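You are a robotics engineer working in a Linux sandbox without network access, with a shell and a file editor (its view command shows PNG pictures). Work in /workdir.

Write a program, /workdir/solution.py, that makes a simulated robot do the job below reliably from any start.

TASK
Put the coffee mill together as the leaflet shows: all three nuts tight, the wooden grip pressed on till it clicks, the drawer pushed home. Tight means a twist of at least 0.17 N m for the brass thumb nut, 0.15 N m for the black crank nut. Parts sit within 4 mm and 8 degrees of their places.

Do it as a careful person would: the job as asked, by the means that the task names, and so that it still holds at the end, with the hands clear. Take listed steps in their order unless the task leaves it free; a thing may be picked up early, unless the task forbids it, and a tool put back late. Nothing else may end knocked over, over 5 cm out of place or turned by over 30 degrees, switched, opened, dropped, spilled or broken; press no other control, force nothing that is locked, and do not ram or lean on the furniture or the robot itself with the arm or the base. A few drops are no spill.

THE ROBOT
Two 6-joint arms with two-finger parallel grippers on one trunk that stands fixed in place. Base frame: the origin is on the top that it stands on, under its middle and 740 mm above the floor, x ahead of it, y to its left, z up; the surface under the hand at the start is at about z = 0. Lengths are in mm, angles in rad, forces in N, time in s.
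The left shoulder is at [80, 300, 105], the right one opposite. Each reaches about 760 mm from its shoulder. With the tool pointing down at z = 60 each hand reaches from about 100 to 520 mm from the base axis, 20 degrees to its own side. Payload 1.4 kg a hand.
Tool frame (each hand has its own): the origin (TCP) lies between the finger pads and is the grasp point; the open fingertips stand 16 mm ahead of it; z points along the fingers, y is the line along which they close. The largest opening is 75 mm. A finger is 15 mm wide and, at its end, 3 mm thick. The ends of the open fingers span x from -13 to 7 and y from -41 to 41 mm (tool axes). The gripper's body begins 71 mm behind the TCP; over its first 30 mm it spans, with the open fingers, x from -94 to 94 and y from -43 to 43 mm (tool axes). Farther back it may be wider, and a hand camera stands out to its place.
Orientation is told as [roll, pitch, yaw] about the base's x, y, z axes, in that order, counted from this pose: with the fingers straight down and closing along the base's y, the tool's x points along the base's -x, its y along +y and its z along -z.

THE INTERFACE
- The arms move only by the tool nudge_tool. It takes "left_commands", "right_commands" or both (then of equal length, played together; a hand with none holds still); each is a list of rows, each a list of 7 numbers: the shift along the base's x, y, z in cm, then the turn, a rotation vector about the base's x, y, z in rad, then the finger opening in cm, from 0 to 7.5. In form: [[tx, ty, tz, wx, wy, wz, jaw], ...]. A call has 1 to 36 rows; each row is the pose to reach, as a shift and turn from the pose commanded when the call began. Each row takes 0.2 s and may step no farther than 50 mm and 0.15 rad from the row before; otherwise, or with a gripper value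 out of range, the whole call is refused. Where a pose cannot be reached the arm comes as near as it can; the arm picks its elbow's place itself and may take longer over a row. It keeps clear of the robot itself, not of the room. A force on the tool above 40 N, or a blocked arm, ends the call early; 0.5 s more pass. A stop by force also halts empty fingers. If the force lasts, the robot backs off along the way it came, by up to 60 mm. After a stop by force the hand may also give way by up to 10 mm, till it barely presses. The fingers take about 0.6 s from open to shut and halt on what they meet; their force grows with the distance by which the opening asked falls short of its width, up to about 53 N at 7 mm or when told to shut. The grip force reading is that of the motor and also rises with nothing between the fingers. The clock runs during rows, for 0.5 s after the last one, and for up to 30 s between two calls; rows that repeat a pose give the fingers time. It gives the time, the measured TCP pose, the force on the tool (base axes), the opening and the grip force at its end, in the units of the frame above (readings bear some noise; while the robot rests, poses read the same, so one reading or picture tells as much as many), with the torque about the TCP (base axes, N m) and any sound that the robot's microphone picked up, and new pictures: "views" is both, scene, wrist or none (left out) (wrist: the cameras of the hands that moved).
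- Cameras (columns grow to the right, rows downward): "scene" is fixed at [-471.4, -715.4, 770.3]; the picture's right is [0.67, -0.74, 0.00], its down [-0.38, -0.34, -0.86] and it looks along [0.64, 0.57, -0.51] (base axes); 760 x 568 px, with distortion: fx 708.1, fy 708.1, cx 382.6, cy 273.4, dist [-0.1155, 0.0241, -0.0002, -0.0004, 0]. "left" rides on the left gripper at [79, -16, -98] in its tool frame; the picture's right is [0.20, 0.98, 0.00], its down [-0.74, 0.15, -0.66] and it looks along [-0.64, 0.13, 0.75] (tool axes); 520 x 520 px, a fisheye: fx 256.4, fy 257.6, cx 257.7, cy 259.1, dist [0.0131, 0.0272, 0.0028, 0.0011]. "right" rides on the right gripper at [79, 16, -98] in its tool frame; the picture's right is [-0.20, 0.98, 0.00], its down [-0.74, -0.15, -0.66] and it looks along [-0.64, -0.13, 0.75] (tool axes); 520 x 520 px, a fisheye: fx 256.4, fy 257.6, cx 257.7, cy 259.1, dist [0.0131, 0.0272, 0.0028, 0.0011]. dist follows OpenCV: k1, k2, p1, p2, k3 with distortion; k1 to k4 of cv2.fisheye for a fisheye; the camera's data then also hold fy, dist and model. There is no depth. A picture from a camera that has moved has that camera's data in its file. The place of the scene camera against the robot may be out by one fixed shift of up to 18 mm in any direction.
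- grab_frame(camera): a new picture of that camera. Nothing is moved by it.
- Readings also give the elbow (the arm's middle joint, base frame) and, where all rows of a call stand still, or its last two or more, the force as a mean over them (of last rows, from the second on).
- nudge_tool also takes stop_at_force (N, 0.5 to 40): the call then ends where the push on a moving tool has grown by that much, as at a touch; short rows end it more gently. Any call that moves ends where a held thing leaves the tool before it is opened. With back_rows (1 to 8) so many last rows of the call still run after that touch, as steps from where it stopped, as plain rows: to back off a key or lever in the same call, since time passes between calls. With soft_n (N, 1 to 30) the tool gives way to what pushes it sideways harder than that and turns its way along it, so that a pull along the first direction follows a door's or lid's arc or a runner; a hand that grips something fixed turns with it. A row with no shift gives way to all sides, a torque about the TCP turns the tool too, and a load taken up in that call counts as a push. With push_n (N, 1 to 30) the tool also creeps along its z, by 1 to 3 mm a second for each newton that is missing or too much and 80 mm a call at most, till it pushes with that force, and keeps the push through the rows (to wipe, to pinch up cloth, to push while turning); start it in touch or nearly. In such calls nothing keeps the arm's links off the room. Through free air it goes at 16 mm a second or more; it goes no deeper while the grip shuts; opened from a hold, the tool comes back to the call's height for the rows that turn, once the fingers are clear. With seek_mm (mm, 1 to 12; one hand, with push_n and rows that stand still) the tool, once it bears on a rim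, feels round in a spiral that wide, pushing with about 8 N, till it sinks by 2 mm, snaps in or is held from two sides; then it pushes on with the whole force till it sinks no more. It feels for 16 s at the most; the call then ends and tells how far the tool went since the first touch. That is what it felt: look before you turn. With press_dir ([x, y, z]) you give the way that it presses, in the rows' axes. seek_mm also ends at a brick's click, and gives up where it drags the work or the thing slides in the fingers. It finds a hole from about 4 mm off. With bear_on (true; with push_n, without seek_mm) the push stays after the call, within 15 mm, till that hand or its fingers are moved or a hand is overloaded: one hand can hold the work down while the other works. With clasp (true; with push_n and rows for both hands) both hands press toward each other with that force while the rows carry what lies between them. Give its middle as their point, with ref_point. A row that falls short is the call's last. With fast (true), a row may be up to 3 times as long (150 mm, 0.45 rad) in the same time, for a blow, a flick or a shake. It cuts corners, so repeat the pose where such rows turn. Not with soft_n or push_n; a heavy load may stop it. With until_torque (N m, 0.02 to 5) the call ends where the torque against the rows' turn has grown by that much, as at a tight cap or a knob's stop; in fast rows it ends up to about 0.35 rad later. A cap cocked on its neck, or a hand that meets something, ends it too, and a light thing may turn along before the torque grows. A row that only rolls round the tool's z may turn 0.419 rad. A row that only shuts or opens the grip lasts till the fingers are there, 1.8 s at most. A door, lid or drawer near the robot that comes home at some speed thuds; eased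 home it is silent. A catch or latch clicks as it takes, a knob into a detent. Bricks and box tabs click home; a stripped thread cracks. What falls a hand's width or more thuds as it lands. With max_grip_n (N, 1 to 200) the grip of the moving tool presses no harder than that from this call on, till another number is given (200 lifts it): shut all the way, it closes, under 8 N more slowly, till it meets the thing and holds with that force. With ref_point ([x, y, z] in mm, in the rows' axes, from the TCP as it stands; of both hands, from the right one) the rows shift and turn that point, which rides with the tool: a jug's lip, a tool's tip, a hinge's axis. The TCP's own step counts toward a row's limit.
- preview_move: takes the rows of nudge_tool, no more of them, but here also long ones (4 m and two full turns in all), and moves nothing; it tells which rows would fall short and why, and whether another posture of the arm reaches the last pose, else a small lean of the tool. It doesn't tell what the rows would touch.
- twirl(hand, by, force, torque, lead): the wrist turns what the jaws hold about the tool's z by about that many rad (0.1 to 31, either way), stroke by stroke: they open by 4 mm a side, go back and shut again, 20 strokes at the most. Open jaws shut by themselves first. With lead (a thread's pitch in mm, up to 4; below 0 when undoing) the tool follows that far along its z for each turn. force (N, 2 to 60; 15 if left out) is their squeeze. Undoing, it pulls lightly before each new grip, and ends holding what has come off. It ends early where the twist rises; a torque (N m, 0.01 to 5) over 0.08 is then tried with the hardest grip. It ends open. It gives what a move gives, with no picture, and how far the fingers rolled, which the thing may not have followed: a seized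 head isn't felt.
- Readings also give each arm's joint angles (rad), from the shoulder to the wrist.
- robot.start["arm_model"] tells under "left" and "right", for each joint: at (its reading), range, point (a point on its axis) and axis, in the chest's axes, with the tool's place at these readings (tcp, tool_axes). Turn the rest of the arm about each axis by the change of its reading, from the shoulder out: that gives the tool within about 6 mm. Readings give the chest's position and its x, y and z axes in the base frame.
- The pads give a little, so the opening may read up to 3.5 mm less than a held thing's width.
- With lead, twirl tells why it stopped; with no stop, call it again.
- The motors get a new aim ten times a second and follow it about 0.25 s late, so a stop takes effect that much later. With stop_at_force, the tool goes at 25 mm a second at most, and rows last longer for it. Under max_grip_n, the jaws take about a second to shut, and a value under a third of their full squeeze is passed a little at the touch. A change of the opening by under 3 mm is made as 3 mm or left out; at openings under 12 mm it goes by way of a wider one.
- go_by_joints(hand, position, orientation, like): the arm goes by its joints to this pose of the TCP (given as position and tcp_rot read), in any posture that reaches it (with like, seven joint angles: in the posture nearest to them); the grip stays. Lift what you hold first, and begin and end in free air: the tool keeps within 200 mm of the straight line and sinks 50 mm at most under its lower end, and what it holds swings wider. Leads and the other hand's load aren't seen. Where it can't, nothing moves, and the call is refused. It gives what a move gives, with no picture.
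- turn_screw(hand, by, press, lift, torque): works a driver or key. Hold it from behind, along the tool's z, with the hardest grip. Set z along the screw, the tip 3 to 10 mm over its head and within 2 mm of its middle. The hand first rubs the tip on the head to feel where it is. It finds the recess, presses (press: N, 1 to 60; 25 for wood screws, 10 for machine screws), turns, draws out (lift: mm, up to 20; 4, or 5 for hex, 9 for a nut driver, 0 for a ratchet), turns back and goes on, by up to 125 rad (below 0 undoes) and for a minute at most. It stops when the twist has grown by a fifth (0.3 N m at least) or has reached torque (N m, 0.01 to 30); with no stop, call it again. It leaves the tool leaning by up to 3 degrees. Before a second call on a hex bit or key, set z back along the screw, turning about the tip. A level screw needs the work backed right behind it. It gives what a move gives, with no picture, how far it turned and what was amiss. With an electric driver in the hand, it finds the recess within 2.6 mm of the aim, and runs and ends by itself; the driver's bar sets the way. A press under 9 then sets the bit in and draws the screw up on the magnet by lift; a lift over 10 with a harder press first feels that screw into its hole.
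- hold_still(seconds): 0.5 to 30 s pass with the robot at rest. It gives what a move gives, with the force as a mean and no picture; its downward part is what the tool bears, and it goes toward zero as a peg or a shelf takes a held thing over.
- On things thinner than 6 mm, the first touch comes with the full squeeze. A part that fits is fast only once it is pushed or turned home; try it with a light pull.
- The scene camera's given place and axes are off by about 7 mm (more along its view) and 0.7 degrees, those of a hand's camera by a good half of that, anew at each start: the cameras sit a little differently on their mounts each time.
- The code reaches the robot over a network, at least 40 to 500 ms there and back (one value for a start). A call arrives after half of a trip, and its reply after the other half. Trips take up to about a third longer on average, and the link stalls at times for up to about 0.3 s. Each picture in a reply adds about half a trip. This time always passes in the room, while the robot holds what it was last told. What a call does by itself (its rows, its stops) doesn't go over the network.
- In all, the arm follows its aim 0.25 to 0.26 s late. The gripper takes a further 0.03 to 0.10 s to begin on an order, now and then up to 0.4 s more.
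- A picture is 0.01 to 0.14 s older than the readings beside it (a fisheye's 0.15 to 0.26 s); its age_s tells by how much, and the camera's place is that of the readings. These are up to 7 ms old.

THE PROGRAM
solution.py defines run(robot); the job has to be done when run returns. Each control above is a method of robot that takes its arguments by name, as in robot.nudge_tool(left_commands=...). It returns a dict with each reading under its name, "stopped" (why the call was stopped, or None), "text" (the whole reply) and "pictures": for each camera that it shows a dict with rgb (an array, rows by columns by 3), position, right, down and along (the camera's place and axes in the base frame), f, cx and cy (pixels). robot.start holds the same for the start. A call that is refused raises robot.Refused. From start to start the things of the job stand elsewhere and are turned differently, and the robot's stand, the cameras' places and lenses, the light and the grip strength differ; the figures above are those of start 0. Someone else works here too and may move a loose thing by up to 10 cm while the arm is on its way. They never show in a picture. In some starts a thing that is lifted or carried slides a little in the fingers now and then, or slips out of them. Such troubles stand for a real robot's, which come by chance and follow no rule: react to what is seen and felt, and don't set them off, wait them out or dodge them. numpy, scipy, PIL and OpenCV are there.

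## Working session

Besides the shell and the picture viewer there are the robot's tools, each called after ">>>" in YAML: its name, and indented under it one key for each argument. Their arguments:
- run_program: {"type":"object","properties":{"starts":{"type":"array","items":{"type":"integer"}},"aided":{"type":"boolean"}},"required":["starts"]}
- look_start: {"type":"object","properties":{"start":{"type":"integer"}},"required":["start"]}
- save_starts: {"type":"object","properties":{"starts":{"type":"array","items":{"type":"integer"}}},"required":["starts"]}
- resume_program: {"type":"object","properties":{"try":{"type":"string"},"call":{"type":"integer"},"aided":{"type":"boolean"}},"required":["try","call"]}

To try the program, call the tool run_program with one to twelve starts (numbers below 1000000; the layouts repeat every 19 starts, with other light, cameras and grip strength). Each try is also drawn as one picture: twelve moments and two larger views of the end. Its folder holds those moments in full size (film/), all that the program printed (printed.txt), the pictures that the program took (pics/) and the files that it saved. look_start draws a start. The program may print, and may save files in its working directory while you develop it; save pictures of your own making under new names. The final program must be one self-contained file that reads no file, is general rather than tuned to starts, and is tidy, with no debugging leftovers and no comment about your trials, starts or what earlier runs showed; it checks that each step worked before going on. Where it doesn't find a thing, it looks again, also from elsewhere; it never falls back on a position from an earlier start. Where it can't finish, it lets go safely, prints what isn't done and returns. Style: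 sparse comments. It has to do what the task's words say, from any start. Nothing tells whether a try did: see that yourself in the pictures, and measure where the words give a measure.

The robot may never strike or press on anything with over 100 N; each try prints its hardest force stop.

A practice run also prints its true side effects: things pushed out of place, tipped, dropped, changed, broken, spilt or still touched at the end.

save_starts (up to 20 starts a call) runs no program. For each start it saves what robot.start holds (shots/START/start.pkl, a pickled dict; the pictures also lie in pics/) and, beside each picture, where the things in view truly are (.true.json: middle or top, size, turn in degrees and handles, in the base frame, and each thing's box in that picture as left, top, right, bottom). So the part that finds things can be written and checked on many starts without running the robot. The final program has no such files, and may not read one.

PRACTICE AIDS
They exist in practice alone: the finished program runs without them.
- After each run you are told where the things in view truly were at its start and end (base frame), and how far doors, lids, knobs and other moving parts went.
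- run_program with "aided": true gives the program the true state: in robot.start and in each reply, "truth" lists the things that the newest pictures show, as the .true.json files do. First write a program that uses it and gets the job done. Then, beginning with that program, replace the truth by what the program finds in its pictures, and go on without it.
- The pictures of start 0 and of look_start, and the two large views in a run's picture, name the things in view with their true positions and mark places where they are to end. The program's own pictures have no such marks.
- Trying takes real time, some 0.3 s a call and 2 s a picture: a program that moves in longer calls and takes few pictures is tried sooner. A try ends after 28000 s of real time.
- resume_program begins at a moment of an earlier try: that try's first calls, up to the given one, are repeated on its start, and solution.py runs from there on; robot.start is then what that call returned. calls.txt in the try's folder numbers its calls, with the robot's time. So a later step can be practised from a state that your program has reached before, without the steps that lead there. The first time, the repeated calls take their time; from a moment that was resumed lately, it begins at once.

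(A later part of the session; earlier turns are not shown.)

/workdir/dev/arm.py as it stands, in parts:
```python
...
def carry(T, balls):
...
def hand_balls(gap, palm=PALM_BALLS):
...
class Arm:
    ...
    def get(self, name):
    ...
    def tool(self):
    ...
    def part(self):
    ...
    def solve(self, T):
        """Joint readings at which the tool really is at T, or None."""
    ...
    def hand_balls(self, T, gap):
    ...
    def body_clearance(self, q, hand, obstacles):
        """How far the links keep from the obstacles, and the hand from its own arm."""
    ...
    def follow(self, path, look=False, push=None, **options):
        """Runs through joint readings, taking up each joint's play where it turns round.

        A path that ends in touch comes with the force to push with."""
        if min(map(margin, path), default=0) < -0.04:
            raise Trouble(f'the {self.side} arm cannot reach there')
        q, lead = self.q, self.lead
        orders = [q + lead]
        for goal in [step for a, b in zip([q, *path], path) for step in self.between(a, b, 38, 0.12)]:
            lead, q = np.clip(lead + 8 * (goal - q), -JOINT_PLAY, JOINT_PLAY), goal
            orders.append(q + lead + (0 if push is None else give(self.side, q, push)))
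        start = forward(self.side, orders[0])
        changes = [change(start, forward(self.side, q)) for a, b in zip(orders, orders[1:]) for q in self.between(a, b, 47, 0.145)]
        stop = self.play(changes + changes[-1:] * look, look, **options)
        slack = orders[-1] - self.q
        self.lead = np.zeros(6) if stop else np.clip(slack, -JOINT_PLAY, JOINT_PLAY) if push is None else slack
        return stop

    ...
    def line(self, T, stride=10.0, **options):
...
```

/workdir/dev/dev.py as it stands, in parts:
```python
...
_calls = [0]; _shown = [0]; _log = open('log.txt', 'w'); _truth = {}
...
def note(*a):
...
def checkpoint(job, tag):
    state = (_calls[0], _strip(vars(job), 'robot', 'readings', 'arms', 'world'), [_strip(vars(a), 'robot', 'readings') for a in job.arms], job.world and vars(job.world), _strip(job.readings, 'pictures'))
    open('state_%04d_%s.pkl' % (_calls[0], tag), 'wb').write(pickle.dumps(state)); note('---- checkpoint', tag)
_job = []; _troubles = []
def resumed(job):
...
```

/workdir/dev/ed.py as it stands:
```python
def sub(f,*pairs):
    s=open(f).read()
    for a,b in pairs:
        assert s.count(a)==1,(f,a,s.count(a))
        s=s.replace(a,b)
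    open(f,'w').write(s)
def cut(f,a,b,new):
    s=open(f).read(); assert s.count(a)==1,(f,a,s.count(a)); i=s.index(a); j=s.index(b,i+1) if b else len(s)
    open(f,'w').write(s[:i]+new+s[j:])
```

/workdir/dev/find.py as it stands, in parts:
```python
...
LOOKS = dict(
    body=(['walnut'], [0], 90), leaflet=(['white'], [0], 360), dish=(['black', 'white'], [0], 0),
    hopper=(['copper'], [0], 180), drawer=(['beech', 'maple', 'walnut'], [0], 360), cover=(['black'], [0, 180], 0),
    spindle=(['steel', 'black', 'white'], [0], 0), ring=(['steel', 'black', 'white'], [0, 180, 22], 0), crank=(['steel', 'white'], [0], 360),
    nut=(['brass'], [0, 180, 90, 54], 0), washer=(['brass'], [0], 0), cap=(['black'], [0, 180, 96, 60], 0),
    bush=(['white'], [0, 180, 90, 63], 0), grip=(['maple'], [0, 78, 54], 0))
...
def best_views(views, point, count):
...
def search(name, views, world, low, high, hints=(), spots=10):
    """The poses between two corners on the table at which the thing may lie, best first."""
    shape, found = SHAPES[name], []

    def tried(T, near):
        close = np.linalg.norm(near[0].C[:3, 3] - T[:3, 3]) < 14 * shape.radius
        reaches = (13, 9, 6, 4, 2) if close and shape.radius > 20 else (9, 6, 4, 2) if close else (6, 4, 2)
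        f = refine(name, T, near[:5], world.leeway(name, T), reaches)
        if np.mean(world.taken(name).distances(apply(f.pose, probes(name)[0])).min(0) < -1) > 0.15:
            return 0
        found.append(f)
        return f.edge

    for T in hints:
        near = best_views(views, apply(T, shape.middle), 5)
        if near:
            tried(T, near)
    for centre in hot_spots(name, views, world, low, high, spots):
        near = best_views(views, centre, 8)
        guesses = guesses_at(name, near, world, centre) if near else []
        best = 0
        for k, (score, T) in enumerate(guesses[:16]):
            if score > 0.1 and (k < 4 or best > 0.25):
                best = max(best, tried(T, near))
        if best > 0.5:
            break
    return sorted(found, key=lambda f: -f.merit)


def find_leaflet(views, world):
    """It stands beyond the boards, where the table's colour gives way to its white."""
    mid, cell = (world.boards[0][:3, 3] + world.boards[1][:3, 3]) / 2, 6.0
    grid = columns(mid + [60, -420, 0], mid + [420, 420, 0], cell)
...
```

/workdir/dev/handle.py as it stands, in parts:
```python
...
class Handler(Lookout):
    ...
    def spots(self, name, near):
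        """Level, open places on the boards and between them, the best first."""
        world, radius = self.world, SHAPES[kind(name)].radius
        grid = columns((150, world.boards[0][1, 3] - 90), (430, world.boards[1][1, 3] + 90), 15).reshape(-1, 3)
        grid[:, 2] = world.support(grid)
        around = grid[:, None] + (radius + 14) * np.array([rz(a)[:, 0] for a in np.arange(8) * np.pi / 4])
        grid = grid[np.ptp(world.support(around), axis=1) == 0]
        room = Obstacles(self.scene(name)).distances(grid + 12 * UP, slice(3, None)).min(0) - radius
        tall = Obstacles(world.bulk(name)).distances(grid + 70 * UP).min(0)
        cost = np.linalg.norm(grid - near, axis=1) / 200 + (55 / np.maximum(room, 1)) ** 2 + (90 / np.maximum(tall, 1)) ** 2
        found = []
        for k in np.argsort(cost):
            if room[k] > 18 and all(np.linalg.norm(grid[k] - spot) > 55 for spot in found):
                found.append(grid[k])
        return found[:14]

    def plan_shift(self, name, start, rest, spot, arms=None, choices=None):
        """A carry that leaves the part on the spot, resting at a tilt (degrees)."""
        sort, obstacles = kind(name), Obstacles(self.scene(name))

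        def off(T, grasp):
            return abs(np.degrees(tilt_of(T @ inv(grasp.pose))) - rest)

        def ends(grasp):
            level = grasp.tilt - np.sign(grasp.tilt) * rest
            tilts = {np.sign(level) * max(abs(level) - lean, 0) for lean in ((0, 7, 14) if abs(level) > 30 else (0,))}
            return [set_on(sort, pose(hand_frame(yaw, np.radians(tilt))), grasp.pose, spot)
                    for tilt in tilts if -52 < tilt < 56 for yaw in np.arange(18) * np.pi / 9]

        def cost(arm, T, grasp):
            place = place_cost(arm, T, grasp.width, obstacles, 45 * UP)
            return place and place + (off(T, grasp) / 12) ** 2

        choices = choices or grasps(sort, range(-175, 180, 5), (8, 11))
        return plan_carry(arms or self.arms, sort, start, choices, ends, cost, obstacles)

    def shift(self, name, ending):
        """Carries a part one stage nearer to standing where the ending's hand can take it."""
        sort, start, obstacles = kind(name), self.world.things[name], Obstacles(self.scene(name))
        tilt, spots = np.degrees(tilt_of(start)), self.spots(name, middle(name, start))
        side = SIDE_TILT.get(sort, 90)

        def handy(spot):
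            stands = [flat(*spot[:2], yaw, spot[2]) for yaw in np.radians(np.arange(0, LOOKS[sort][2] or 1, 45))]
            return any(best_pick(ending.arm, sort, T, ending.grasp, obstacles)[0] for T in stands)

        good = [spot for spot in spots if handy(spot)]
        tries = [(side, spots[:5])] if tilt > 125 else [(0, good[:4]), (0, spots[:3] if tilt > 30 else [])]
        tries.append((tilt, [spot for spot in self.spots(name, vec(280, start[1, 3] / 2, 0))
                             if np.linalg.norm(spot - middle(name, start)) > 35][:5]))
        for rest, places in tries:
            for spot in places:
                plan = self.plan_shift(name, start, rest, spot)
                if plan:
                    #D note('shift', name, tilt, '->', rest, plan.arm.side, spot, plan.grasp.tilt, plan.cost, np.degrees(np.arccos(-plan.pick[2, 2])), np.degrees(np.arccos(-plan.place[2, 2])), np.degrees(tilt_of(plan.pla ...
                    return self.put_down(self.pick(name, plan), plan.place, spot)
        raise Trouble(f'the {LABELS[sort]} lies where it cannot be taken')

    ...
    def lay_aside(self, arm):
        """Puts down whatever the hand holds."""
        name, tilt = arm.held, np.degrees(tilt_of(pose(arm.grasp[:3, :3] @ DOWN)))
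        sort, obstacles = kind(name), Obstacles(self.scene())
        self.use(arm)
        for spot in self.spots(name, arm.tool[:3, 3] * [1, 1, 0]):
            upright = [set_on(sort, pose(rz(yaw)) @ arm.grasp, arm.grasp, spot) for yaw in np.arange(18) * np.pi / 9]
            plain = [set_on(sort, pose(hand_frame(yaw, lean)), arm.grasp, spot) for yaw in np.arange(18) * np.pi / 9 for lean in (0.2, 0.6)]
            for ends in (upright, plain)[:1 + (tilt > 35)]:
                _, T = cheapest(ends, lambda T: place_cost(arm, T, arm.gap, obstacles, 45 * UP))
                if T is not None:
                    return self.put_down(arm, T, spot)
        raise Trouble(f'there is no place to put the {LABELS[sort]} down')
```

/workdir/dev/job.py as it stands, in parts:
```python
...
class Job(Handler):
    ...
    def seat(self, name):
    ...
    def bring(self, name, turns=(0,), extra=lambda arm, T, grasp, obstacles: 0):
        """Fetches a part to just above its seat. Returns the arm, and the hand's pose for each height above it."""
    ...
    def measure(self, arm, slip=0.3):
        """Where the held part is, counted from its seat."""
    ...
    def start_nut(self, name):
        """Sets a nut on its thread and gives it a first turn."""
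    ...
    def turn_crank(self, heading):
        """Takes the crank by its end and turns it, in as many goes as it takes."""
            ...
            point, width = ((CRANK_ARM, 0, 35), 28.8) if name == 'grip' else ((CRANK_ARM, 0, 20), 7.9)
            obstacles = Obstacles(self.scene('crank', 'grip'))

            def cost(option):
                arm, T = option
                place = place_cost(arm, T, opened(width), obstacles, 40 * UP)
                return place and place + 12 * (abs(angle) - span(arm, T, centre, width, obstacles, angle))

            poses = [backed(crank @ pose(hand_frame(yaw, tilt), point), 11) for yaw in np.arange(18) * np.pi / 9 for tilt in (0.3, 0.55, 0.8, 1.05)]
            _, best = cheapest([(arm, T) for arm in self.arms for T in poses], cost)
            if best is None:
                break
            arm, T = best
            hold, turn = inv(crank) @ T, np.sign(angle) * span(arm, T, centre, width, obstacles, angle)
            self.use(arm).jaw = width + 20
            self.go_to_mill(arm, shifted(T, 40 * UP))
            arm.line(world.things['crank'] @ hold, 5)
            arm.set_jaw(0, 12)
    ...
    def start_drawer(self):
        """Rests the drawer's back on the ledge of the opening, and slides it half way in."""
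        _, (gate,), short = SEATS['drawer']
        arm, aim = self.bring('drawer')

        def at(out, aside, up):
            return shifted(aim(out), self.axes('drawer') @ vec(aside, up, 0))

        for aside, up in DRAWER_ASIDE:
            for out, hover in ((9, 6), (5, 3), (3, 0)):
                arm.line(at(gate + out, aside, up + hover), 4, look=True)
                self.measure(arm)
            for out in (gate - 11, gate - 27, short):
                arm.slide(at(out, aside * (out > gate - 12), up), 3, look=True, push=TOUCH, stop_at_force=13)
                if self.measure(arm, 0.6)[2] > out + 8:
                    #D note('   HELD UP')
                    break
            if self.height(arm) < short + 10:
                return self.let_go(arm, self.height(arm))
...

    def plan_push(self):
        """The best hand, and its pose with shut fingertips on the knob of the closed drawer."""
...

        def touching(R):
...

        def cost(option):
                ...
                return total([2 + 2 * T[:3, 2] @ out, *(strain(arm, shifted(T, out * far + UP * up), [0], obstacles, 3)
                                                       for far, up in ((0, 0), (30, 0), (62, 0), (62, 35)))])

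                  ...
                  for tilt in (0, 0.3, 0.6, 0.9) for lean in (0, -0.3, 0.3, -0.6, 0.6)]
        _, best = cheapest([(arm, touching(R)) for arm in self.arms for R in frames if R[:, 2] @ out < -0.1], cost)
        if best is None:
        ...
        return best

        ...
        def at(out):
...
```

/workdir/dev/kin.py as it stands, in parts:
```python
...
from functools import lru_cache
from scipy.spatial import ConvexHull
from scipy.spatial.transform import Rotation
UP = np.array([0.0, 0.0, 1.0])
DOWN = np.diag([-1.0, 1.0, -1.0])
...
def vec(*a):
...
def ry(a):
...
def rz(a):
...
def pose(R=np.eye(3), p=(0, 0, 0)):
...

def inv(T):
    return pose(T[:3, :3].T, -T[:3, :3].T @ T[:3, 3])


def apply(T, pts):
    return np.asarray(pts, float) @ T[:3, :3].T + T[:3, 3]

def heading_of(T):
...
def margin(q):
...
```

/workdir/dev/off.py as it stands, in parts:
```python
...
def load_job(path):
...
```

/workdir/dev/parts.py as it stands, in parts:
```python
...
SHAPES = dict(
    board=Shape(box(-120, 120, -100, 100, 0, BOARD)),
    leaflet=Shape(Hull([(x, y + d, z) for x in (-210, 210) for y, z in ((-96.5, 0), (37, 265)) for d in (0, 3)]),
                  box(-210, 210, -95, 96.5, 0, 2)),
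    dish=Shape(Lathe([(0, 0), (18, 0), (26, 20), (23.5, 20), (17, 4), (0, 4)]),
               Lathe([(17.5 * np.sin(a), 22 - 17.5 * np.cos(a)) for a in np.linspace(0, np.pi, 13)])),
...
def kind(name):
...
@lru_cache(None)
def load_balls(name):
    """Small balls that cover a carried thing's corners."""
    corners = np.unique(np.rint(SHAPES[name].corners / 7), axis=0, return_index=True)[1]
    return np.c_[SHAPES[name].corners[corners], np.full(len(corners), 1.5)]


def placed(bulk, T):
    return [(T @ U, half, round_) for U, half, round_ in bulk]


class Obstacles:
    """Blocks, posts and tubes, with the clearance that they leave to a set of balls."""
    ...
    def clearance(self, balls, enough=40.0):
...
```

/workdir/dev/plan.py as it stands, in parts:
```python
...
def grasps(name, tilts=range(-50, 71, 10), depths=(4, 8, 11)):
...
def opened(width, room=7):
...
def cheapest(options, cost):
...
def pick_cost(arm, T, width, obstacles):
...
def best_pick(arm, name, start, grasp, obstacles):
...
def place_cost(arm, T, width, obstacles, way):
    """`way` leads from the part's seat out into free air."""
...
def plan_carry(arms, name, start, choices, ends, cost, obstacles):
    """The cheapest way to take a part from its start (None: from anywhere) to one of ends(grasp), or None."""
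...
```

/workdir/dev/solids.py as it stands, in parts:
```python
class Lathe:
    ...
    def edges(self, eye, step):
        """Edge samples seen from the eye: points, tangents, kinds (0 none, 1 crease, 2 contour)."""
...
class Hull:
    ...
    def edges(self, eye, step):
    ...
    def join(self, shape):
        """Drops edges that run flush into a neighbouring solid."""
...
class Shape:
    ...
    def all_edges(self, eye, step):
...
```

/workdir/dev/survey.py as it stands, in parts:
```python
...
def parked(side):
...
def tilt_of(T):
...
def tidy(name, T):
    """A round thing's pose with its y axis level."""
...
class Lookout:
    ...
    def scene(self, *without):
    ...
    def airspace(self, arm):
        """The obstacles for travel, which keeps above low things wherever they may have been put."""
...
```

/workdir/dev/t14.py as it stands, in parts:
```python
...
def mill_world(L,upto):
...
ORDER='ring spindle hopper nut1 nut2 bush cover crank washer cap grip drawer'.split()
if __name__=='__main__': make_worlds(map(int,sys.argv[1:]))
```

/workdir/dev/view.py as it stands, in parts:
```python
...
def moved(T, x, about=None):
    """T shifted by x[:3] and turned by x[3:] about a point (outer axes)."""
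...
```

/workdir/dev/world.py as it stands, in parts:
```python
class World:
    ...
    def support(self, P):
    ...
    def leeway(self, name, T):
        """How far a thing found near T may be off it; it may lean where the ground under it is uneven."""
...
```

```bash
cd /workdir/dev && python - <<'E'
from ed import *
cut('kin.py',"def inv(T):","def apply","")
sub('kin.py',("from scipy.spatial import ConvexHull","from numpy.linalg import inv\nfrom scipy.spatial import ConvexHull"))
E
ls ../runs/030_start3/*.pkl ../runs/031_start3/state* | tr '\n' ' '; cat > /tmp/t.py <<'E'
from off import *
job=load_job('../runs/030_start3/state_0715_trouble.pkl'); w=job.world
print(w.fitted['crank'], w.things['body'][:3,3])
for arm in job.arms:
    obs=job.airspace(arm); print(arm.side,arm.q,arm.tool[:3,3],arm.clearance(arm.q,obs),arm.clearance(parked(arm.side),obs), margin(arm.q))
job=load_job('../runs/031_start3/state_0692_trouble.pkl'); w=job.world; T=w.things['drawer']; print(T)
obs=Obstacles(job.scene('drawer')); arm=job.arms[1]
for g in grasps('drawer'):
    if g.pose[2,3]>46 or 33<g.pose[2,3]<37:
        U=T@g.pose; q=arm.solve(U)
        if q is None: continue
        hand=arm.hand_balls(U,opened(g.width)); print(g.tilt,g.width,int(np.degrees(heading_of(g.pose@pose(DOWN)))),U[2,1].round(2),'margin',round(margin(q),2),'clear',obs.clearance(hand).round(),'body',round(arm.body_clearance(q,hand,obs)),pick_cost(arm,U,g.width,obs),q) if margin(q)>-.1 else 0
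E
./py /tmp/t.py
```

```text
../runs/030_start3/o0683_obs.pkl ../runs/030_start3/o0685_obs.pkl ../runs/030_start3/o0687_obs.pkl ../runs/030_start3/o0689_obs.pkl ../runs/030_start3/o0690_obs.pkl ../runs/030_start3/o0692_obs.pkl ../runs/030_start3/o0694_obs.pkl ../runs/030_start3/o0696_obs.pkl ../runs/030_start3/o0697_obs.pkl ../runs/030_start3/o0699_obs.pkl ../runs/030_start3/o0701_obs.pkl ../runs/030_start3/o0703_obs.pkl ../runs/030_start3/o0704_obs.pkl ../runs/030_start3/o0706_obs.pkl ../runs/030_start3/o0708_obs.pkl ../runs/030_start3/o0711_obs.pkl ../runs/030_start3/o0713_obs.pkl ../runs/030_start3/o0715_obs.pkl ../runs/030_start3/state_0681_step12.pkl ../runs/030_start3/state_0687_trouble.pkl ../runs/030_start3/state_0694_trouble.pkl ../runs/030_start3/state_0701_trouble.pkl ../runs/030_start3/state_0708_trouble.pkl ../runs/030_start3/state_0715_trouble.pkl ../runs/030_start3/state_0718_trouble.pkl ../runs/030_start3/state_0721_end.pkl ../runs/031_start3/state_0681_step12.pkl ../runs/031_start3/state_0690_step13.pkl ../runs/031_start3/state_0692_trouble.pkl ../runs/031_start3/state_0695_trouble.pkl ../runs/031_start3/state_0698_trouble.pkl ../runs/031_start3/state_0701_trouble.pkl ../runs/031_start3/state_0728_trouble.pkl ../runs/031_start3/state_0731_trouble.pkl ../runs/031_start3/state_0734_end.pkl [[  0.     0.    -0.01   0.  ]
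 [ -0.01  -0.     0.08   0.  ]
 [ -0.09  -0.01   0.74 150.3 ]
 [  0.     0.     0.     1.  ]] [266.02  75.47   0.  ]Traceback (most recent call last):
  File "/tmp/t.py", line 5, in <module>
    obs=job.airspace(arm); print(arm.side,arm.q,arm.tool[:3,3],arm.clearance(arm.q,obs),arm.clearance(parked(arm.side),obs), margin(arm.q))
  File "/workdir/dev/survey.py", line 88, in airspace
    return Obstacles(self.obstacles(arm).items + [block(-400, 1000, -900, 900, -60, 28)])
                     ~~~~~~~~~~~~~~^^^^^
  File "/workdir/dev/survey.py", line 84, in obstacles
    return Obstacles(self.scene(arm.held, *without) + other.bulk(other.q, other.gap))
  File "/workdir/dev/parts.py", line 114, in __init__
    frames = np.array([inv(U) for U, _, _ in self.items])
                       ~~~^^^
    ainv = _umath_linalg.inv(a, signature=signature)
    raise LinAlgError("Singular matrix")
numpy.linalg.LinAlgError: Singular matrix
```

```bash
cd /workdir/dev && sed -i '2,5d' /tmp/t.py && ./py /tmp/t.py
```

```text
[[ -0.98  -0.07  -0.21 172.21]
 [  0.07  -1.     0.   426.01]
 [ -0.21  -0.01   0.98   8.56]
 [  0.     0.     0.     1.  ]]
-20 55.4 90 0.21 margin 0.2 clear 19.0 body -36 None [ 0.15 -1.05  2.8   1.05 -0.29  1.81]
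20 55.4 -90 -0.21 margin 0.34 clear 17.0 body 7 None [ 0.96 -0.81  2.66  0.83  0.01 -0.56]
0 9.6 0 -0.01 margin 0.38 clear 32.0 body 1 None [ 1.4  -0.56  2.55  1.07  0.23 -1.67]
0 9.6 180 0.01 margin 0.55 clear 32.0 body 34 0.3735462788166956 [ 0.86 -0.46  2.43  0.98  0.18  0.93]
-10 9.6 0 -0.01 margin 0.41 clear 32.0 body -1 None [ 1.6  -0.52  2.59  1.05  0.4  -1.45]
-10 9.6 180 0.01 margin 0.51 clear 32.0 body 40 0.3089851168355677 [ 0.72 -0.33  2.37  1.02  0.03  0.8 ]
10 55.4 -90 -0.21 margin 0.43 clear 20.0 body 13 0.9802121919268186 [ 1.08 -0.62  2.57  0.88  0.13 -0.44]
10 9.6 0 -0.01 margin 0.17 clear 32.0 body 7 None [ 1.19 -0.53  2.49  1.11  0.05 -1.88]
10 9.6 180 0.01 margin 0.51 clear 32.0 body 24 0.5228375086583658 [ 1.03 -0.55  2.49  0.97  0.35  1.08]
-30 55.4 90 0.21 margin 0.14 clear 19.0 body -24 None [-0.22 -0.94  2.86  1.05 -0.54  1.41]
30 55.4 -90 -0.21 margin 0.27 clear 17.0 body -5 None [ 0.77 -1.01  2.73  0.83 -0.19 -0.72]
-20 55.4 90 0.21 margin 0.21 clear 21.0 body -39 None [ 0.14 -1.05  2.79  1.07 -0.29  1.8 ]
-20 9.6 0 -0.01 margin 0.37 clear 32.0 body 1 None [ 1.78 -0.41  2.63  1.03  0.56 -1.24]
-20 9.6 180 0.01 margin 0.45 clear 32.0 body 40 0.3244507922036814 [ 0.62 -0.19  2.31  1.08 -0.08  0.69]
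20 55.4 -90 -0.21 margin 0.35 clear 20.0 body 6 None [ 0.96 -0.82  2.65  0.85  0.01 -0.56]
20 9.6 0 -0.01 margin -0.03 clear 31.0 body 17 None [ 0.99 -0.45  2.43  1.17 -0.11 -2.08]
20 9.6 180 0.01 margin 0.47 clear 31.0 body 15 0.7907071681418364 [ 1.23 -0.59  2.53  0.98  0.55  1.27]
-40 55.4 90 0.21 margin 0.1 clear 8.0 body -24 None [-0.48 -0.68  2.9   1.02 -0.71  1.04]
-30 55.4 90 0.21 margin 0.15 clear 22.0 body -26 None [-0.25 -0.94  2.85  1.08 -0.55  1.38]
-30 9.6 0 -0.01 margin 0.35 clear 32.0 body 4 None [ 1.91 -0.24  2.65  1.02  0.69 -1.03]
-30 9.6 180 0.01 margin 0.39 clear 33.0 body 40 0.4713461313711342 [ 0.54 -0.03  2.24  1.14 -0.18  0.59]
30 55.4 -90 -0.21 margin 0.28 clear 20.0 body -6 None [ 0.77 -1.01  2.72  0.84 -0.19 -0.72]
30 9.6 180 0.01 margin 0.44 clear 31.0 body 8 None [ 1.45 -0.56  2.56  1.04  0.75  1.51]
-40 55.4 90 0.21 margin 0.11 clear 10.0 body -24 None [-0.5  -0.67  2.89  1.04 -0.7   1.01]
40 55.4 -90 -0.21 margin 0.22 clear 20.0 body -15 None [ 0.46 -1.14  2.78  0.89 -0.48 -0.96]
40 9.6 180 0.01 margin 0.24 clear 28.0 body 4 None [ 1.65 -0.45  2.58  1.14  0.92  1.81]
-50 55.4 90 0.21 margin 0.1 clear -9.0 body -20 None [-0.64 -0.31  2.9   0.96 -0.79  0.71]
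50 55.4 -90 -0.21 margin 0.19 clear 17.0 body -16 None [ 0.04 -1.09  2.81  1.02 -0.84 -1.39]
60 55.4 -90 -0.21 margin -0.02 clear -8.0 body -18 None [-0.32 -0.74  2.83  1.24 -1.04 -2.07]
```

View /workdir/runs/031_start3/o0720_obs_drawer.png

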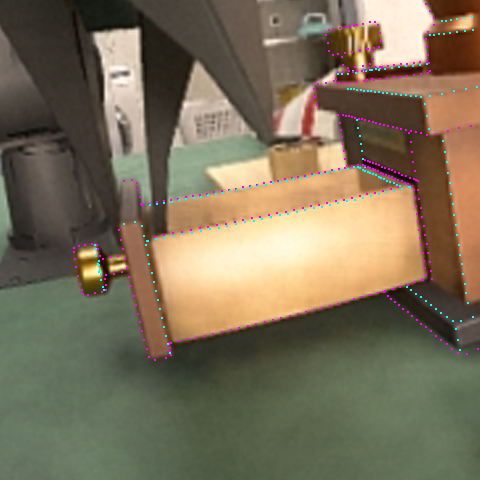

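```bash
cd /workdir/dev && python - <<'E'
from ed import *
cut('parts.py',"def load_balls(name):","def placed(",'''def load_balls(name):
    """Small balls along a carried thing's edges."""
    shape = SHAPES[name]
    P = np.vstack([shape.corners, shape.all_edges(vec(0, 0, 900), 6)[0]])
    P = P[np.unique(np.rint(P / (6 + shape.radius / 8)), axis=0, return_index=True)[1]]
    return np.c_[P, np.full(len(P), 1.5)]


''')
sub('handle.py',("world, radius = self.world, SHAPES[kind(name)].radius\n","world, radius = self.world, min(SHAPES[kind(name)].radius, 40)\n"),
 ("""    def plan_shift(self, name, start, rest, spot, arms=None, choices=None):
        \"\"\"A carry that leaves the part on the spot, resting at a tilt (degrees).\"\"\"
""","""    def has_room(self, name, T):
        \"\"\"Whether a part can lie at T, on level ground and clear of other things.\"\"\"
        balls = carry(T, load_balls(kind(name)))
        return np.ptp(self.world.support(balls[:, :3])) == 0 and Obstacles(self.scene(name)[3:]).clearance(balls) > 14

    def plan_shift(self, name, start, rest, spot, ending):
        \"\"\"A carry that leaves the part on the spot, resting at a tilt (degrees), handy for the ending's hand if it can.\"\"\"
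"""),
 ("""            place = place_cost(arm, T, grasp.width, obstacles, 45 * UP)
            return place and place + (off(T, grasp) / 12) ** 2

        choices = choices or grasps(sort, range(-175, 180, 5), (8, 11))
        return plan_carry(arms or self.arms, sort, start, choices, ends, cost, obstacles)
""","""            place, part = place_cost(arm, T, grasp.width, obstacles, 45 * UP), T @ inv(grasp.pose)
            if place and LOOKS[sort][2]:
                place = self.has_room(name, part) and place + (best_pick(ending.arm, sort, part, ending.grasp, obstacles)[0] or 6)
            return place + (off(T, grasp) / 12) ** 2 if place else None

        choices = grasps(sort, range(-40, 51, 10), (8,)) if LOOKS[sort][2] else grasps(sort, range(-175, 180, 5), (8, 11))
        return plan_carry(self.arms, sort, start, choices, ends, cost, obstacles)
"""),
 ("plan = self.plan_shift(name, start, rest, spot)","plan = self.plan_shift(name, start, rest, spot, ending)"),
 ("_, T = cheapest(ends, lambda T: place_cost(arm, T, arm.gap, obstacles, 45 * UP))","ends = [T for T in ends if self.has_room(name, T @ inv(arm.grasp))]\n                _, T = cheapest(ends, lambda T: place_cost(arm, T, arm.gap, obstacles, 45 * UP))"),
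)
sub('job.py',("((0, 0), (30, 0), (62, 0), (62, 35))","((0, 0), (25, 0), (50, 0), (50, 35))"),
 ("""for yaw in np.arange(18) * np.pi / 9
                  for tilt in (0, 0.3, 0.6, 0.9) for lean in (0, -0.3, 0.3, -0.6, 0.6)]""","""for yaw in np.arange(24) * np.pi / 12
                  for tilt in (0, 0.3, 0.5, 0.7, 0.9) for lean in np.linspace(-0.6, 0.6, 7)]"""),
 ("if R[:, 2] @ out < -0.1]","if R[:, 2] @ out < 0.05]"))
E
cat > t22.py <<'E'
"""dry run of planning: for each layout and part, plans fetch (with simulated shifts)"""
from t14 import *
class Done(Exception): pass
def dry(job,name):
    log=[]
    def locate(n): return job.world.things[n]
    def pick(n,plan): job.last=plan; return plan.arm
    def put_down(arm,T,spot):
        p=job.last; part=T@inv(p.grasp.pose); t=np.degrees(tilt_of(part)); rest=min(LOOKS[kind(name)][1][:3],key=lambda r:abs(r-t))
        if not LOOKS[kind(name)][2]: part=pose(tidy(name,part)[:3,:3]@ry(np.radians(rest-t)),part[:3,3])
        else: part=pose(rz(heading_of(part)),part[:3,3])
        job.world.things[name]=part; log.append('%s>%d(%d)@%s'%(arm.side[0],rest,t,spot[:2].astype(int)))
    def go(*a,**k): raise Done
    job.locate,job.pick,job.put_down,job.go_to_mill=locate,pick,put_down,go; job.find_crank=lambda:0
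    t=time.time()
    try:
        {'crank':job.put_on_crank,'nut':lambda:job.start_nut(name),'cap':lambda:job.start_nut(name)}.get(kind(name),lambda:job.bring(name))()
    except Done: p=job.last; log.append('%s %.1f tilt %d/%d'%(p.arm.side[0],p.cost,np.degrees(np.arccos(-p.pick[2,2])),np.degrees(np.arccos(-p.place[2,2]))))
    except Trouble as e: log.append('FAIL '+str(e))
    return ' '.join(log)+' %.0fs'%(time.time()-t)
if __name__=='__main__':
  names=[a for a in sys.argv[1:] if not a.isdigit()] or ORDER
  for L in map(int,filter(str.isdigit,sys.argv[1:])):
    for name in names:
        job=mill_world(L,ORDER[:ORDER.index(name)])
        if name in job.world.things: print(L,name,dry(job,name),flush=True)
        if name=='drawer':
            try: job.plan_push()
            except Trouble as e: print(L,'FAIL',e)
E
(./py t22.py drawer $(seq 0 9) > /tmp/a.txt 2>&1 & ./py t22.py drawer $(seq 10 18) > /tmp/b.txt 2>&1; wait); cat /tmp/a.txt /tmp/b.txt; NOTE=1 ./py t7.py 4
```

```text
0 drawer l 1.1 tilt 0/0 0s
1 drawer l>0(0)@[390 429] l 0.5 tilt 0/0 1s
2 drawer l 3.1 tilt 30/29 0s
3 drawer l>0(0)@[315 367] l 0.9 tilt 0/0 1s
4 drawer l 1.7 tilt 10/10 0s
5 drawer l 0.7 tilt 12/10 0s
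6 drawer l 1.5 tilt 10/10 0s
7 drawer l 2.7 tilt 29/29 0s
8 drawer l 1.9 tilt 10/10 0s
9 drawer l 3.5 tilt 29/29 0s
10 drawer l 0.9 tilt 0/0 0s
11 drawer l 0.7 tilt 0/0 0s
12 drawer l>0(0)@[225 -28] r 1.0 tilt 19/19 1s
13 drawer l 2.1 tilt 9/10 0s
14 drawer l 1.4 tilt 0/0 0s
15 drawer l>0(0)@[150 265] r 3.3 tilt 29/29 1s
16 drawer l 2.9 tilt 30/29 0s
17 drawer l 0.6 tilt 0/0 0s
18 drawer l 2.7 tilt 9/10 0s
4     body    e=[ 0.   0.2 -1. ] tilt   0/  0 dyaw  0.6  merit 12.52 edge 0.55 col 0.62 | alt 0.00 t 3.5
4     leaflet e=[4.  1.6 0.6] tilt   0/  0 dyaw -0.1  merit 4.92 edge 0.48 col 0.45 | alt 0.00 t 0.3
4     hopper  e=[-0.6  1.4 -2.3] tilt   2/  8 dyaw  0.7  merit 1.24 edge 0.29 col 0.63 | alt -1.45 t 2.0
4     drawer  e=[-2.1  0.1 -0.3] tilt   0/  0 dyaw  0.5  merit 6.64 edge 0.43 col 0.60 | alt 2.99 t 16.4
4     cover   e=[ 1.1 -1.2  0.1] tilt   0/  0 dyaw  0.0  merit 9.60 edge 0.63 col 0.67 | alt 0.00 t 0.6
4     dish    e=[ 2.8 -2.9  0.1] tilt   2/  0 dyaw  0.0  merit 4.94 edge 0.43 col 0.74 | alt 0.29 t 2.5
4     spindle e=[-1.9 -0.3 -0.6] tilt   0/  0 dyaw  0.0  merit 3.76 edge 0.41 col 0.58 | alt 0.85 t 4.2
4     ring    e=[-1.1 -0.8  0.6] tilt  22/ 23 dyaw  0.0  merit 5.97 edge 0.49 col 0.74 | alt 1.84 t 8.4
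4     crank   e=[ 2.2 -1.  -0.7] tilt   3/  3 dyaw  0.5  merit 7.67 edge 0.52 col 0.69 | alt 0.00 t 1.5
4     washer  e=[ 1.7 -1.6 -0. ] tilt   0/  0 dyaw  0.0  merit 4.10 edge 0.52 col 0.72 | alt 0.00 t 0.5
4     nut1    e=[ 0.6  0.2 -0.3] tilt   2/  0 dyaw  0.0  merit 4.06 edge 0.50 col 0.75 | alt 0.93 t 1.5
4     nut2    e=[ 0.9 -1.1 -0.3] tilt   1/  0 dyaw  0.0  merit 4.22 edge 0.58 col 0.55 | alt 0.93 t 2.0
4     cap     e=[ 1.8 -2.1  0.3] tilt   0/  0 dyaw  0.0  merit 6.37 edge 0.72 col 0.76 | alt 0.00 t 1.2
4     bush    e=[ 0.8 -0.6 -0.1] tilt   0/  0 dyaw  0.0  merit 3.94 edge 0.52 col 0.60 | alt 0.00 t 0.9
4     grip    e=[ 0.6 -0.5  0.8] tilt  53/ 53 dyaw  0.0  merit 2.94 edge 0.50 col 0.55 | alt 0.07 t 5.4
(4 51s) 
```

```bash
cd /workdir/dev && python - <<'E'
from ed import *
sub('find.py',("""        if best > 0.5:
            break
    return""","""        if best > 0.5:
            break
    best = max(found, key=lambda f: f.merit, default=None)
    if best and best.edge < 0.55 and world.leeway(name, best.pose)[3] > 0.1:
        centre = apply(best.pose, shape.middle)
        for way in np.arange(6) * np.pi / 3:
            tried(moved(best.pose, np.r_[UP, 0.12 * rz(way)[:, 0]], centre), best_views(views, centre, 5))
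    return"""))
sub('arm.py',("        slack = orders[-1] - self.q\n","        slack = orders[-1] - self.q\n        #D _moves.append((_calls[0], self.side, np.array([q0, *path]), np.array(orders), self.q, self.lead, push, stop, options, self.held))\n"),
 ("        q, lead = self.q, self.lead\n","        q, lead = self.q, self.lead\n        #D q0 = q\n"))
sub('dev.py',("_job = []; _troubles = []","_job = []; _troubles = []; _moves = []"),("note('---- checkpoint', tag)","note('---- checkpoint', tag); pickle.dump(_moves, open('moves.pkl', 'wb'))"))
E
./py t14.py 4 8 10 12 14 3 5 7 && ./py t7.py 4 | grep -E "hopper|drawer|ring|crank"
```

```text
4 [-5.81  2.8 ]
8 [9.52 0.19]
10 [ 0.98 -1.24]
12 [-7.85  3.38]
14 [-2.62  2.55]
3 [-2.99  4.07]
5 [6.6  1.77]
7 [ 1.58 -0.92]
4     hopper  e=[-0.7  1.2 -1. ] tilt   8/  8 dyaw  0.7  merit 8.47 edge 0.44 col 0.64 | alt -1.45 t 2.5
4     drawer  e=[-2.1  0.1 -0.3] tilt   0/  0 dyaw  0.5  merit 6.64 edge 0.43 col 0.60 | alt 2.99 t 8.8
4     ring    e=[-1.1 -0.8  0.6] tilt  22/ 23 dyaw  0.0  merit 5.97 edge 0.49 col 0.74 | alt 1.84 t 4.9
4     crank   e=[ 2.2 -1.  -0.7] tilt   3/  3 dyaw  0.5  merit 7.67 edge 0.52 col 0.69 | alt 0.00 t 1.5
```

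```bash
cd /workdir/dev && python - <<'E'
from ed import *
sub('job.py',("""            for out, hover in ((9, 6), (5, 3), (3, 0)):
                arm.line(at(gate + out, aside, up + hover), 4, look=True)
                self.measure(arm)
""","""            for out, hover in ((9, 6), (6, 3), (4.5, 1.5), (3.5, 0.8), (3, 0.4), (2.5, 0)):
                arm.line(at(gate + out, aside, up + hover), 4, look=True)
                self.measure(arm)
                back = apply(inv(self.seat('drawer')) @ arm.part, (0, gate, 0))
                #D note('   back', back)
                if hover < 2 and abs(back[0] - aside) < 0.7:
                    break
"""))
E
(./py t22.py $(seq 0 9) > /tmp/a.txt 2>&1 & ./py t22.py $(seq 10 18) > /tmp/b.txt 2>&1; wait); cat /tmp/a.txt /tmp/b.txt | awk '/>|FAIL|Error|line/ || $4>5 || ($NF+0)>15'; cat > x1.py <<'E'
_r0 = resumed
def resumed(job):
    _r0(job); job.step = 13; job.world.turn_crank(0)
    return job
E
python build.py dev ../runs/031_start3/state_0690_step13.pkl x1.py
```

```text
0 bush r>90(104)@[330 194] l>0(13)@[345 209] l 3.8 tilt 29/29 8s
0 crank l 5.3 tilt 38/40 0s
1 ring r>0(0)@[360 219] l 1.7 tilt 10/10 8s
1 nut1 l>90(104)@[300 309] l>0(14)@[405 399] l 3.1 tilt 10/10 19s
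1 cap r>96(96)@[195 -80] r>96(96)@[255 -95] l 7.3 tilt 35/59 20s
1 drawer l>0(0)@[390 429] l 0.5 tilt 0/0 0s
2 bush l 5.2 tilt 31/29 5s
2 crank r 13.3 tilt 35/40 0s
2 cap l>0(0)@[210 -80] l 4.3 tilt 29/29 17s
3 crank r 8.3 tilt 40/40 0s
3 cap r 5.2 tilt 40/40 3s
3 drawer l>0(0)@[315 367] l 0.9 tilt 0/0 0s
4 cap l 5.3 tilt 30/29 6s
5 bush r 5.2 tilt 39/40 5s
5 crank FAIL the crank lies where it cannot be taken 3s
5 cap r 5.4 tilt 40/40 7s
6 nut2 r 5.1 tilt 19/19 4s
6 cap r>96(96)@[ 240 -132] r 6.2 tilt 35/59 8s
7 bush FAIL the bush lies where it cannot be taken 9s
7 cap r 6.1 tilt 48/50 3s
8 nut2 r>90(89)@[180 -66] r 11.5 tilt 20/70 10s
8 bush l 5.3 tilt 39/40 3s
8 cap r 5.1 tilt 41/40 4s
9 nut2 r 6.6 tilt 17/19 4s
9 crank r 7.3 tilt 40/40 0s
9 grip r>78(77)@[165 -80] r 2.6 tilt 48/29 6s
10 nut2 r 5.2 tilt 26/29 3s
10 crank FAIL the crank lies where it cannot be taken 3s
11 nut2 l 5.8 tilt 27/29 4s
11 crank r 7.8 tilt 40/40 0s
12 bush l 6.3 tilt 20/19 5s
12 drawer l>0(0)@[225 -28] r 1.0 tilt 19/19 1s
13 nut1 r 6.4 tilt 41/40 3s
13 nut2 l 5.1 tilt 30/29 5s
13 crank r 8.0 tilt 42/40 0s
13 cap l 7.1 tilt 36/59 2s
13 grip r>0(13)@[ 180 -167] r 1.1 tilt 29/29 3s
14 nut1 r>90(97)@[ 210 -188] r 8.1 tilt 41/50 9s
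14 crank FAIL the crank lies where it cannot be taken 2s
14 cap r>96(96)@[ 210 -143] r 7.9 tilt 26/70 9s
14 grip l 5.6 tilt 48/29 0s
15 bush r>0(14)@[165 -49] r 4.8 tilt 40/40 8s
15 crank FAIL the crank lies where it cannot be taken 2s
15 cap r>96(96)@[ 165 -169] r 7.0 tilt 25/70 10s
15 drawer l>0(0)@[150 265] r 3.3 tilt 29/29 1s
16 nut2 r>90(89)@[ 150 -111] r>90(90)@[150 -66] r>90(90)@[ 150 -111] r>0(0)@[ 150 -126] l 3.6 tilt 19/19 61s
16 bush l 5.1 tilt 39/40 6s
16 cap r 5.1 tilt 39/40 8s
16 grip l>78(77)@[225 -81] l 4.1 tilt 38/40 5s
17 grip l 8.5 tilt 29/50 0s
18 nut1 l 5.6 tilt 29/29 9s
18 nut2 l 3.1 tilt 10/10 16s
18 bush r 5.8 tilt 40/40 4s
18 cap r 5.1 tilt 39/40 6s
18 grip r>0(13)@[ 180 -175] l 1.4 tilt 29/29 4s
resume 031_start3 690
2484 lines
```

>>> resume_program:
  try: "031_start3"
  call: 690
  aided: true

```text
start 3: the program ran to its end; ended at 2416 s after 161 calls; force stops 2, the hardest at 49 N; side effects: none; picture: runs/032_start3/film.png
truly, at the start (base frame, mm): coffee mill body middle [269.0, 71.0, 49.0], turned -93.0 degrees; ring burr middle [225.0, 187.0, 16.0], turned 28.0 degrees; burr spindle middle [230.0, 295.0, 64.0], turned -90.0 degrees; copper hopper middle [360.0, 247.0, 34.0], turned 150.0 degrees; spindle bush middle [185.0, -182.0, 17.0], turned -90.0 degrees; hopper cover middle [277.0, -110.0, 15.0], turned -90.0 degrees; mill crank middle [340.0, -177.0, 23.0], turned -90.0 degrees; brass washer middle [280.0, -245.0, 18.0], turned -90.0 degrees; grounds drawer middle [172.0, 389.0, 30.0], turned 175.0 degrees; brass thumb nut middle [342.0, -51.0, 18.0], turned -25.0 degrees; brass thumb nut middle [227.0, -184.0, 18.0], turned 37.0 degrees; black crank nut middle [282.0, -46.0, 20.0],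 turned -9.0 degrees; wooden crank grip middle [406.0, -174.0, 13.0], turned -83.0 degrees; table football ball middle [354.0, -357.0, 22.0], turned 106.0 degrees; small ball dish middle [354.0, -357.0, 10.0], turned -74.0 degrees; burr board middle [280.0, 300.0, 17.0], turned -90.0 degrees
truly, at the end (base frame, mm): coffee mill body middle [269.0, 72.0, 49.0], turned -93.0 degrees; copper hopper middle [268.0, 73.0, 110.0], turned 132.0 degrees; hopper cover middle [268.0, 72.0, 143.0], turned -76.0 degrees; mill crank middle [266.0, 29.0, 164.0], turned -93.0 degrees; brass washer middle [267.0, 71.0, 163.0], turned -71.0 degrees; grounds drawer middle [218.0, 75.0, 35.0], turned -94.0 degrees; brass thumb nut middle [224.0, 121.0, 99.0], turned 142.0 degrees; black crank nut middle [267.0, 71.0, 177.0], turned -51.0 degrees; red-striped towel middle [346.0, 521.0, 20.0], its own corners [[441.0, 598.0, 2.0], [374.0, 513.0, 1.0], [283.0, 443.0, 1.0], [299.0, 630.0, 1.0]], 24% lying open; table football ball middle [354.0, -357.0, 22.0], turned 106.0 degrees; small ball dish middle [354.0, -357.0, 10.0], turned -74.0 degrees; burr board middle [280.0, 300.0, 17.0], turned -90.0 degrees; crank board middle [280.0, -160.0, 10.0], turned -90.0 degrees
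Stopped because the left hand was stopped: out of reach. Not done: drawer
851 calls; ['800 the left hand was stopped: out of reach', '808 the left hand was stopped: stopped in row 4 (left hand): the', '822 the drawer does not go home', '830 the left hand was stopped: out of reach', '840 the left hand was stopped: stopped in row 3 (left hand): the', '848 the left hand was stopped: out of reach']
```

```bash
cd /workdir/dev && ./lg 032 250
```

```text
[690] ===== 13 drawer
[690] ---- checkpoint step13
[692] locate drawer [(0.61 6.10 11) (0.62 5.90 11) (0.25 0.60 0) (0.09 -1.20 22)]
[692] shift drawer 11.93 -> 0 left [315. 367.87 8. ] -10 2.23 2.02 10 0
[696] gripped drawer 11.90 9.60 [ 0.48 1.43 -1.13][ 0.2 -0.3 0.5]
[696] in hand [-0.14 -2.02 0.39][ 2.6 -0.3 0.3] 0.86
[700] put down drawer [-1.47 0.59 -0.87][-0.2 0.4 -0.1] 1.79
[704] locate drawer [(0.49 4.20 1) (0.49 4.20 1) (0.48 4.20 1) (0.49 4.20 0)]
[704] plan drawer left 0.90 1.01 0 [-1. -2.3 40.5]
[709] gripped drawer 11.60 9.60 [ 0.13 -0.27 1.55][-0. -0.2 -0. ]
[709] in hand [0.79 0.16 1.74][-0.2 0.2 0.5] -0.58
[712] at mill 0.60
[713] watch right [ 36.88 -254.8 68.55] [ 0.36 -0.57 -0.74]
[715] at [ -1.07 4.07 105.81] 0.09 [0.40 -2 0.10] [([141 79 39] [15 62] -92 1)]
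[715] back [ -1.47 -10.31 3.97]
[717] at [ -1.65 2.64 101.22] 0.19 [-0.30 0.90 0.40] [([145 79 37] [13 61] -92 1)]
[717] back [-2.13 -5.72 2.6 ]
[719] at [-0.95 0.88 99.08] 0.16 [0.10 -1 -0.30] [([147 79 35] [11 59] -93 1)]
[719] back [-0.7 -3.59 0.71]
[721] at [-0.38 1.7 95.79] 1.27 [-7.30 -0.10 3.20] [([151 79 35] [12 59] -91 0)]
[721] HELD UP
[724] at [ -3.55 3.11 103.52] 0.67 [0.90 -3 -0.40] [([143 81 37] [14 60] -92 0)]
[724] back [-3.91 -8.02 2.23]
[726] at [ -3.58 0.67 102.89] 0.50 [0.40 1.70 -1.10] [([144 81 35] [11 59] -92 1)]
[726] back [-3.53 -7.39 0.22]
[728] at [ -1.24 -0.21 100.84] 0.17 [-1.30 2.30 -1.40] [([145 78 34] [10 59] -92 1)]
[728] back [-1.15 -5.34 -0.02]
[730] at [-1.27 -0.13 98.36] 0.10 [-1.30 -1.80 3] [([148 79 34] [10 59] -92 1)]
[730] back [-1.68 -2.87 -0.09]
[732] at [-2.03 -1.58 98.14] 0.96 [-0.80 -1.30 3] [([148 80 33] [8 59] -93 2)]
[732] back [-1.7 -2.65 0.01]
[734] at [-2.52 -1.67 97.2 ] 0.90 [-2.50 0.60 2.90] [([149 80 33] [9 58] -93 2)]
[734] back [-2.34 -1.71 -0.32]
[736] at [-0.59 0.4 95.83] 0.80 [-5.90 -2.10 6.80] [([150 78 34] [11 58] -91 1)]
[736] HELD UP
[739] at [ -0.98 2.28 101.23] 1.41 [1.40 -1.20 0.20] [([144 79 36] [12 61] -92 1)]
[739] back [-1.44 -5.76 0.07]
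[741] at [ -1.36 1.79 104.95] 1.12 [1.30 -2.80 1] [([141 79 36] [12 60] -92 1)]
[741] back [-1.37 -9.47 -0.07]
[743] at [ 0.25 0.75 102.05] 0.54 [0.10 -0.10 -0.40] [([144 77 35] [12 59] -92 1)]
[743] back [ 0.38 -6.55 -0.14]
[745] at [-0.26 -0.4 97.65] 0.32 [-0.40 1.70 1.50] [([148 78 34] [10 58] -92 1)]
[745] back [-0.81 -2.15 -0.25]
[747] at [-0.41 -0.66 97.35] 0.32 [-1.10 -2.50 3.50] [([149 78 34] [10 58] -92 1)]
[747] back [-0.87 -1.85 -0.23]
[749] at [-0.81 -1.09 96.99] 0.58 [-0.80 -1.10 3.80] [([149 78 34] [9 58] -92 1)]
[749] back [-1.03 -1.49 -0.19]
[751] at [-0.42 0.25 88.65] 0.67 [-2.20 3.40 3.80] [([158 78 35] [11 58] -92 1)]
[753] at [-0.14 0.35 72.09] 0.79 [-3.60 1 5] [([174 77 35] [11 58] -92 0)]
[756] at [ 0.04 0.45 64.48] 0.81 [-2.20 -0.20 6.50] [([182 76 35] [12 58] -92 0)]
[756] HELD UP
[759] at [ 0.73 3.3 104.33] 1.84 [1.90 -1.40 -0.60] [([142 78 37] [12 62] -92 2)]
[759] back [ 0.95 -8.87 0.63]
[761] at [ -3.34 1.63 106.49] 0.98 [0.10 -0.50 -0.40] [([140 82 35] [12 59] -92 0)]
[761] back [ -3.8 -11.01 -0. ]
[763] at [ -4.85 -0.49 106.71] 1.53 [-1.70 2.70 -1.20] [([140 83 33] [9 57] -92 1)]
[763] back [ -5.51 -11.24 -2.93]
[765] at [ -4.68 0.06 106.74] 2.05 [-4.10 -0.90 -0.80] [([140 83 33] [9 58] -92 2)]
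[765] back [ -5.51 -11.31 -3.34]
[767] at [ -5.22 -0.78 106.55] 2.11 [-5.50 2.90 2.90] [([141 83 32] [8 57] -93 1)]
[767] back [ -5.14 -11.11 -4.22]
[769] at [ -5.29 -1.26 106.54] 1.86 [-8.30 2.30 2.10] [([141 83 32] [8 56] -93 1)]
[769] back [ -5.05 -11.09 -4.31]
[772] at [ -4.92 1.51 106.75] 3.55 [-2.70 -0.80 4.10] [([141 83 34] [8 60] -92 3)]
[772] HELD UP
[775] at [ -2.86 4.21 100.44] 0.81 [0.80 -1.10 -1.60] [([148 80 39] [15 62] -92 0)]
[775] back [-3.79 -4.95 3.05]
[777] at [-1.35 3.71 96.94] 1.12 [0.70 -2.70 -0.20] [([149 78 39] [14 64] -92 2)]
[777] back [-1.39 -1.45 5.49]
[779] at [-1.35 2.59 96.76] 0.87 [-1 1.90 -1.70] [([149 79 38] [13 63] -92 1)]
[779] back [-1.47 -1.27 4.04]
[781] at [-2.86 1.09 98.26] 0.39 [-0.10 -2.70 -0.60] [([148 81 36] [12 59] -92 1)]
[781] back [-3.08 -2.76 0.85]
[783] at [-2.59 0.86 98.3 ] 0.10 [1.20 -2.50 -0.10] [([148 80 36] [12 60] -92 1)]
[783] back [-2.79 -2.8 0.69]
[785] at [-0.67 1.66 97.64] 0.37 [0.20 3 -1.40] [([149 78 37] [12 61] -93 1)]
[785] back [-0.72 -2.14 2.17]
[787] at [-0.44 1.01 84.34] 0.32 [-2 3.20 -1.70] [([162 77 36] [12 60] -93 1)]
[789] at [-0.89 0.54 67.77] 0.18 [-1 2.30 -1] [([178 77 35] [11 60] -93 1)]
[792] at [-1.58 0.42 50.97] 0.18 [-1.80 1.90 -0.90] [([195 77 36] [11 60] -93 1)]
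[792] HELD UP
[794] check drawer 0.55 [-1.28 -3.3 -0.19] 5.09 [([193 76 34] [6 63] -93 5)]
[796] check drawer 0.65 [-0.1 -2.64 0.19] 4.48 [([193 76 34] [6 63] -93 5)]
[796] ---- checkpoint drawerin
[796] push left 45.21 -0.55
[797] at mill 0.57
[799] pushed 1 [-41.45 -3.88 0.24][-2.8 1.5 1.8] [-6.20 -2.60 3.50] 
[800] TROUBLE the left hand was stopped: out of reach
[800] ---- checkpoint trouble
[804] push left 45.21 -0.55
[805] at mill 0.60
[807] pushed 1 [-45.51 5.95 -2.06][ 2.2 2.1 -2.1] [-10.70 2 32.30] 
[808] TROUBLE the left hand was stopped: stop4: the force on the tool passed its limit at 45 N (the readings are from after the stop) (hand on the robot's body); the commanded pose is now the measured one
[808] ---- checkpoint trouble
[812] push left 45.21 -0.55
[813] at mill 0.60
[815] pushed 1 [-59.51 -0.53 0.69][-0. 1.1 -1.2] [1.20 1 -2] 
[816] open 61.91 0.19 [([214 76 35] [12 58] -94 0) ([269 72 49] [0 97] -93 0)]
[817] pushed 2.50 [-51.95 4.14 0.83][-1. 0.6 2.3] [-5.70 -3.40 2.70] 
[818] open 42.18 0.31 [([214 76 35] [12 58] -94 0) ([269 72 49] [0 97] -93 0)]
[819] pushed 4 [-57.77 2.07 1.24][ 0.3 -1.4 0.1] [-2 0.60 1.40] 
[820] open 61.15 0.18 [([214 76 35] [12 58] -94 0) ([269 72 49] [0 97] -93 0)]
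[821] pushed 6 [-60.92 5.93 1.89][ 1.4 -1.9 -0.1] [-4.40 -2.40 1.80] 
[822] open 62.53 0.19 [([214 76 35] [12 58] -94 0) ([269 72 49] [0 97] -93 0)]
[822] TROUBLE the drawer does not go home
[822] ---- checkpoint trouble
[826] push left 45.21 -0.55
[827] at mill 0.54
[829] pushed 1 [-33.41 -6.36 1.99][-3.3 0.6 2.1] [-3.70 -2 2.70] 
[830] TROUBLE the left hand was stopped: out of reach
[830] ---- checkpoint trouble
[834] push left 45.21 -0.55
[835] at mill 0.58
[837] pushed 1 [-41.53 -1.13 4.42][-0.2 1.8 -1.9] [-3.50 -0.60 17.50] 
[838] open 32.68 0.32 [([218 75 35] [12 58] -94 0) ([269 72 49] [0 97] -93 0)]
[839] pushed 2.50 [-38.11 0.34 8.71][ 0. -1.8 -0.2] [-9.10 -3.30 31.60] 
[840] TROUBLE the left hand was stopped: stop3: the force on the tool passed its limit at 49 N (the readings are from after the stop) (hand on the robot's body); the commanded pose is now the measured one
[840] ---- checkpoint trouble
[844] push left 45.21 -0.55
[845] at mill 0.56
[847] pushed 1 [-35.45 -7.88 1.44][-3.2 1.6 1.1] [-4.40 -1.70 2.50] 
[848] TROUBLE the left hand was stopped: out of reach
[848] ---- checkpoint trouble
[851] ---- checkpoint end
```

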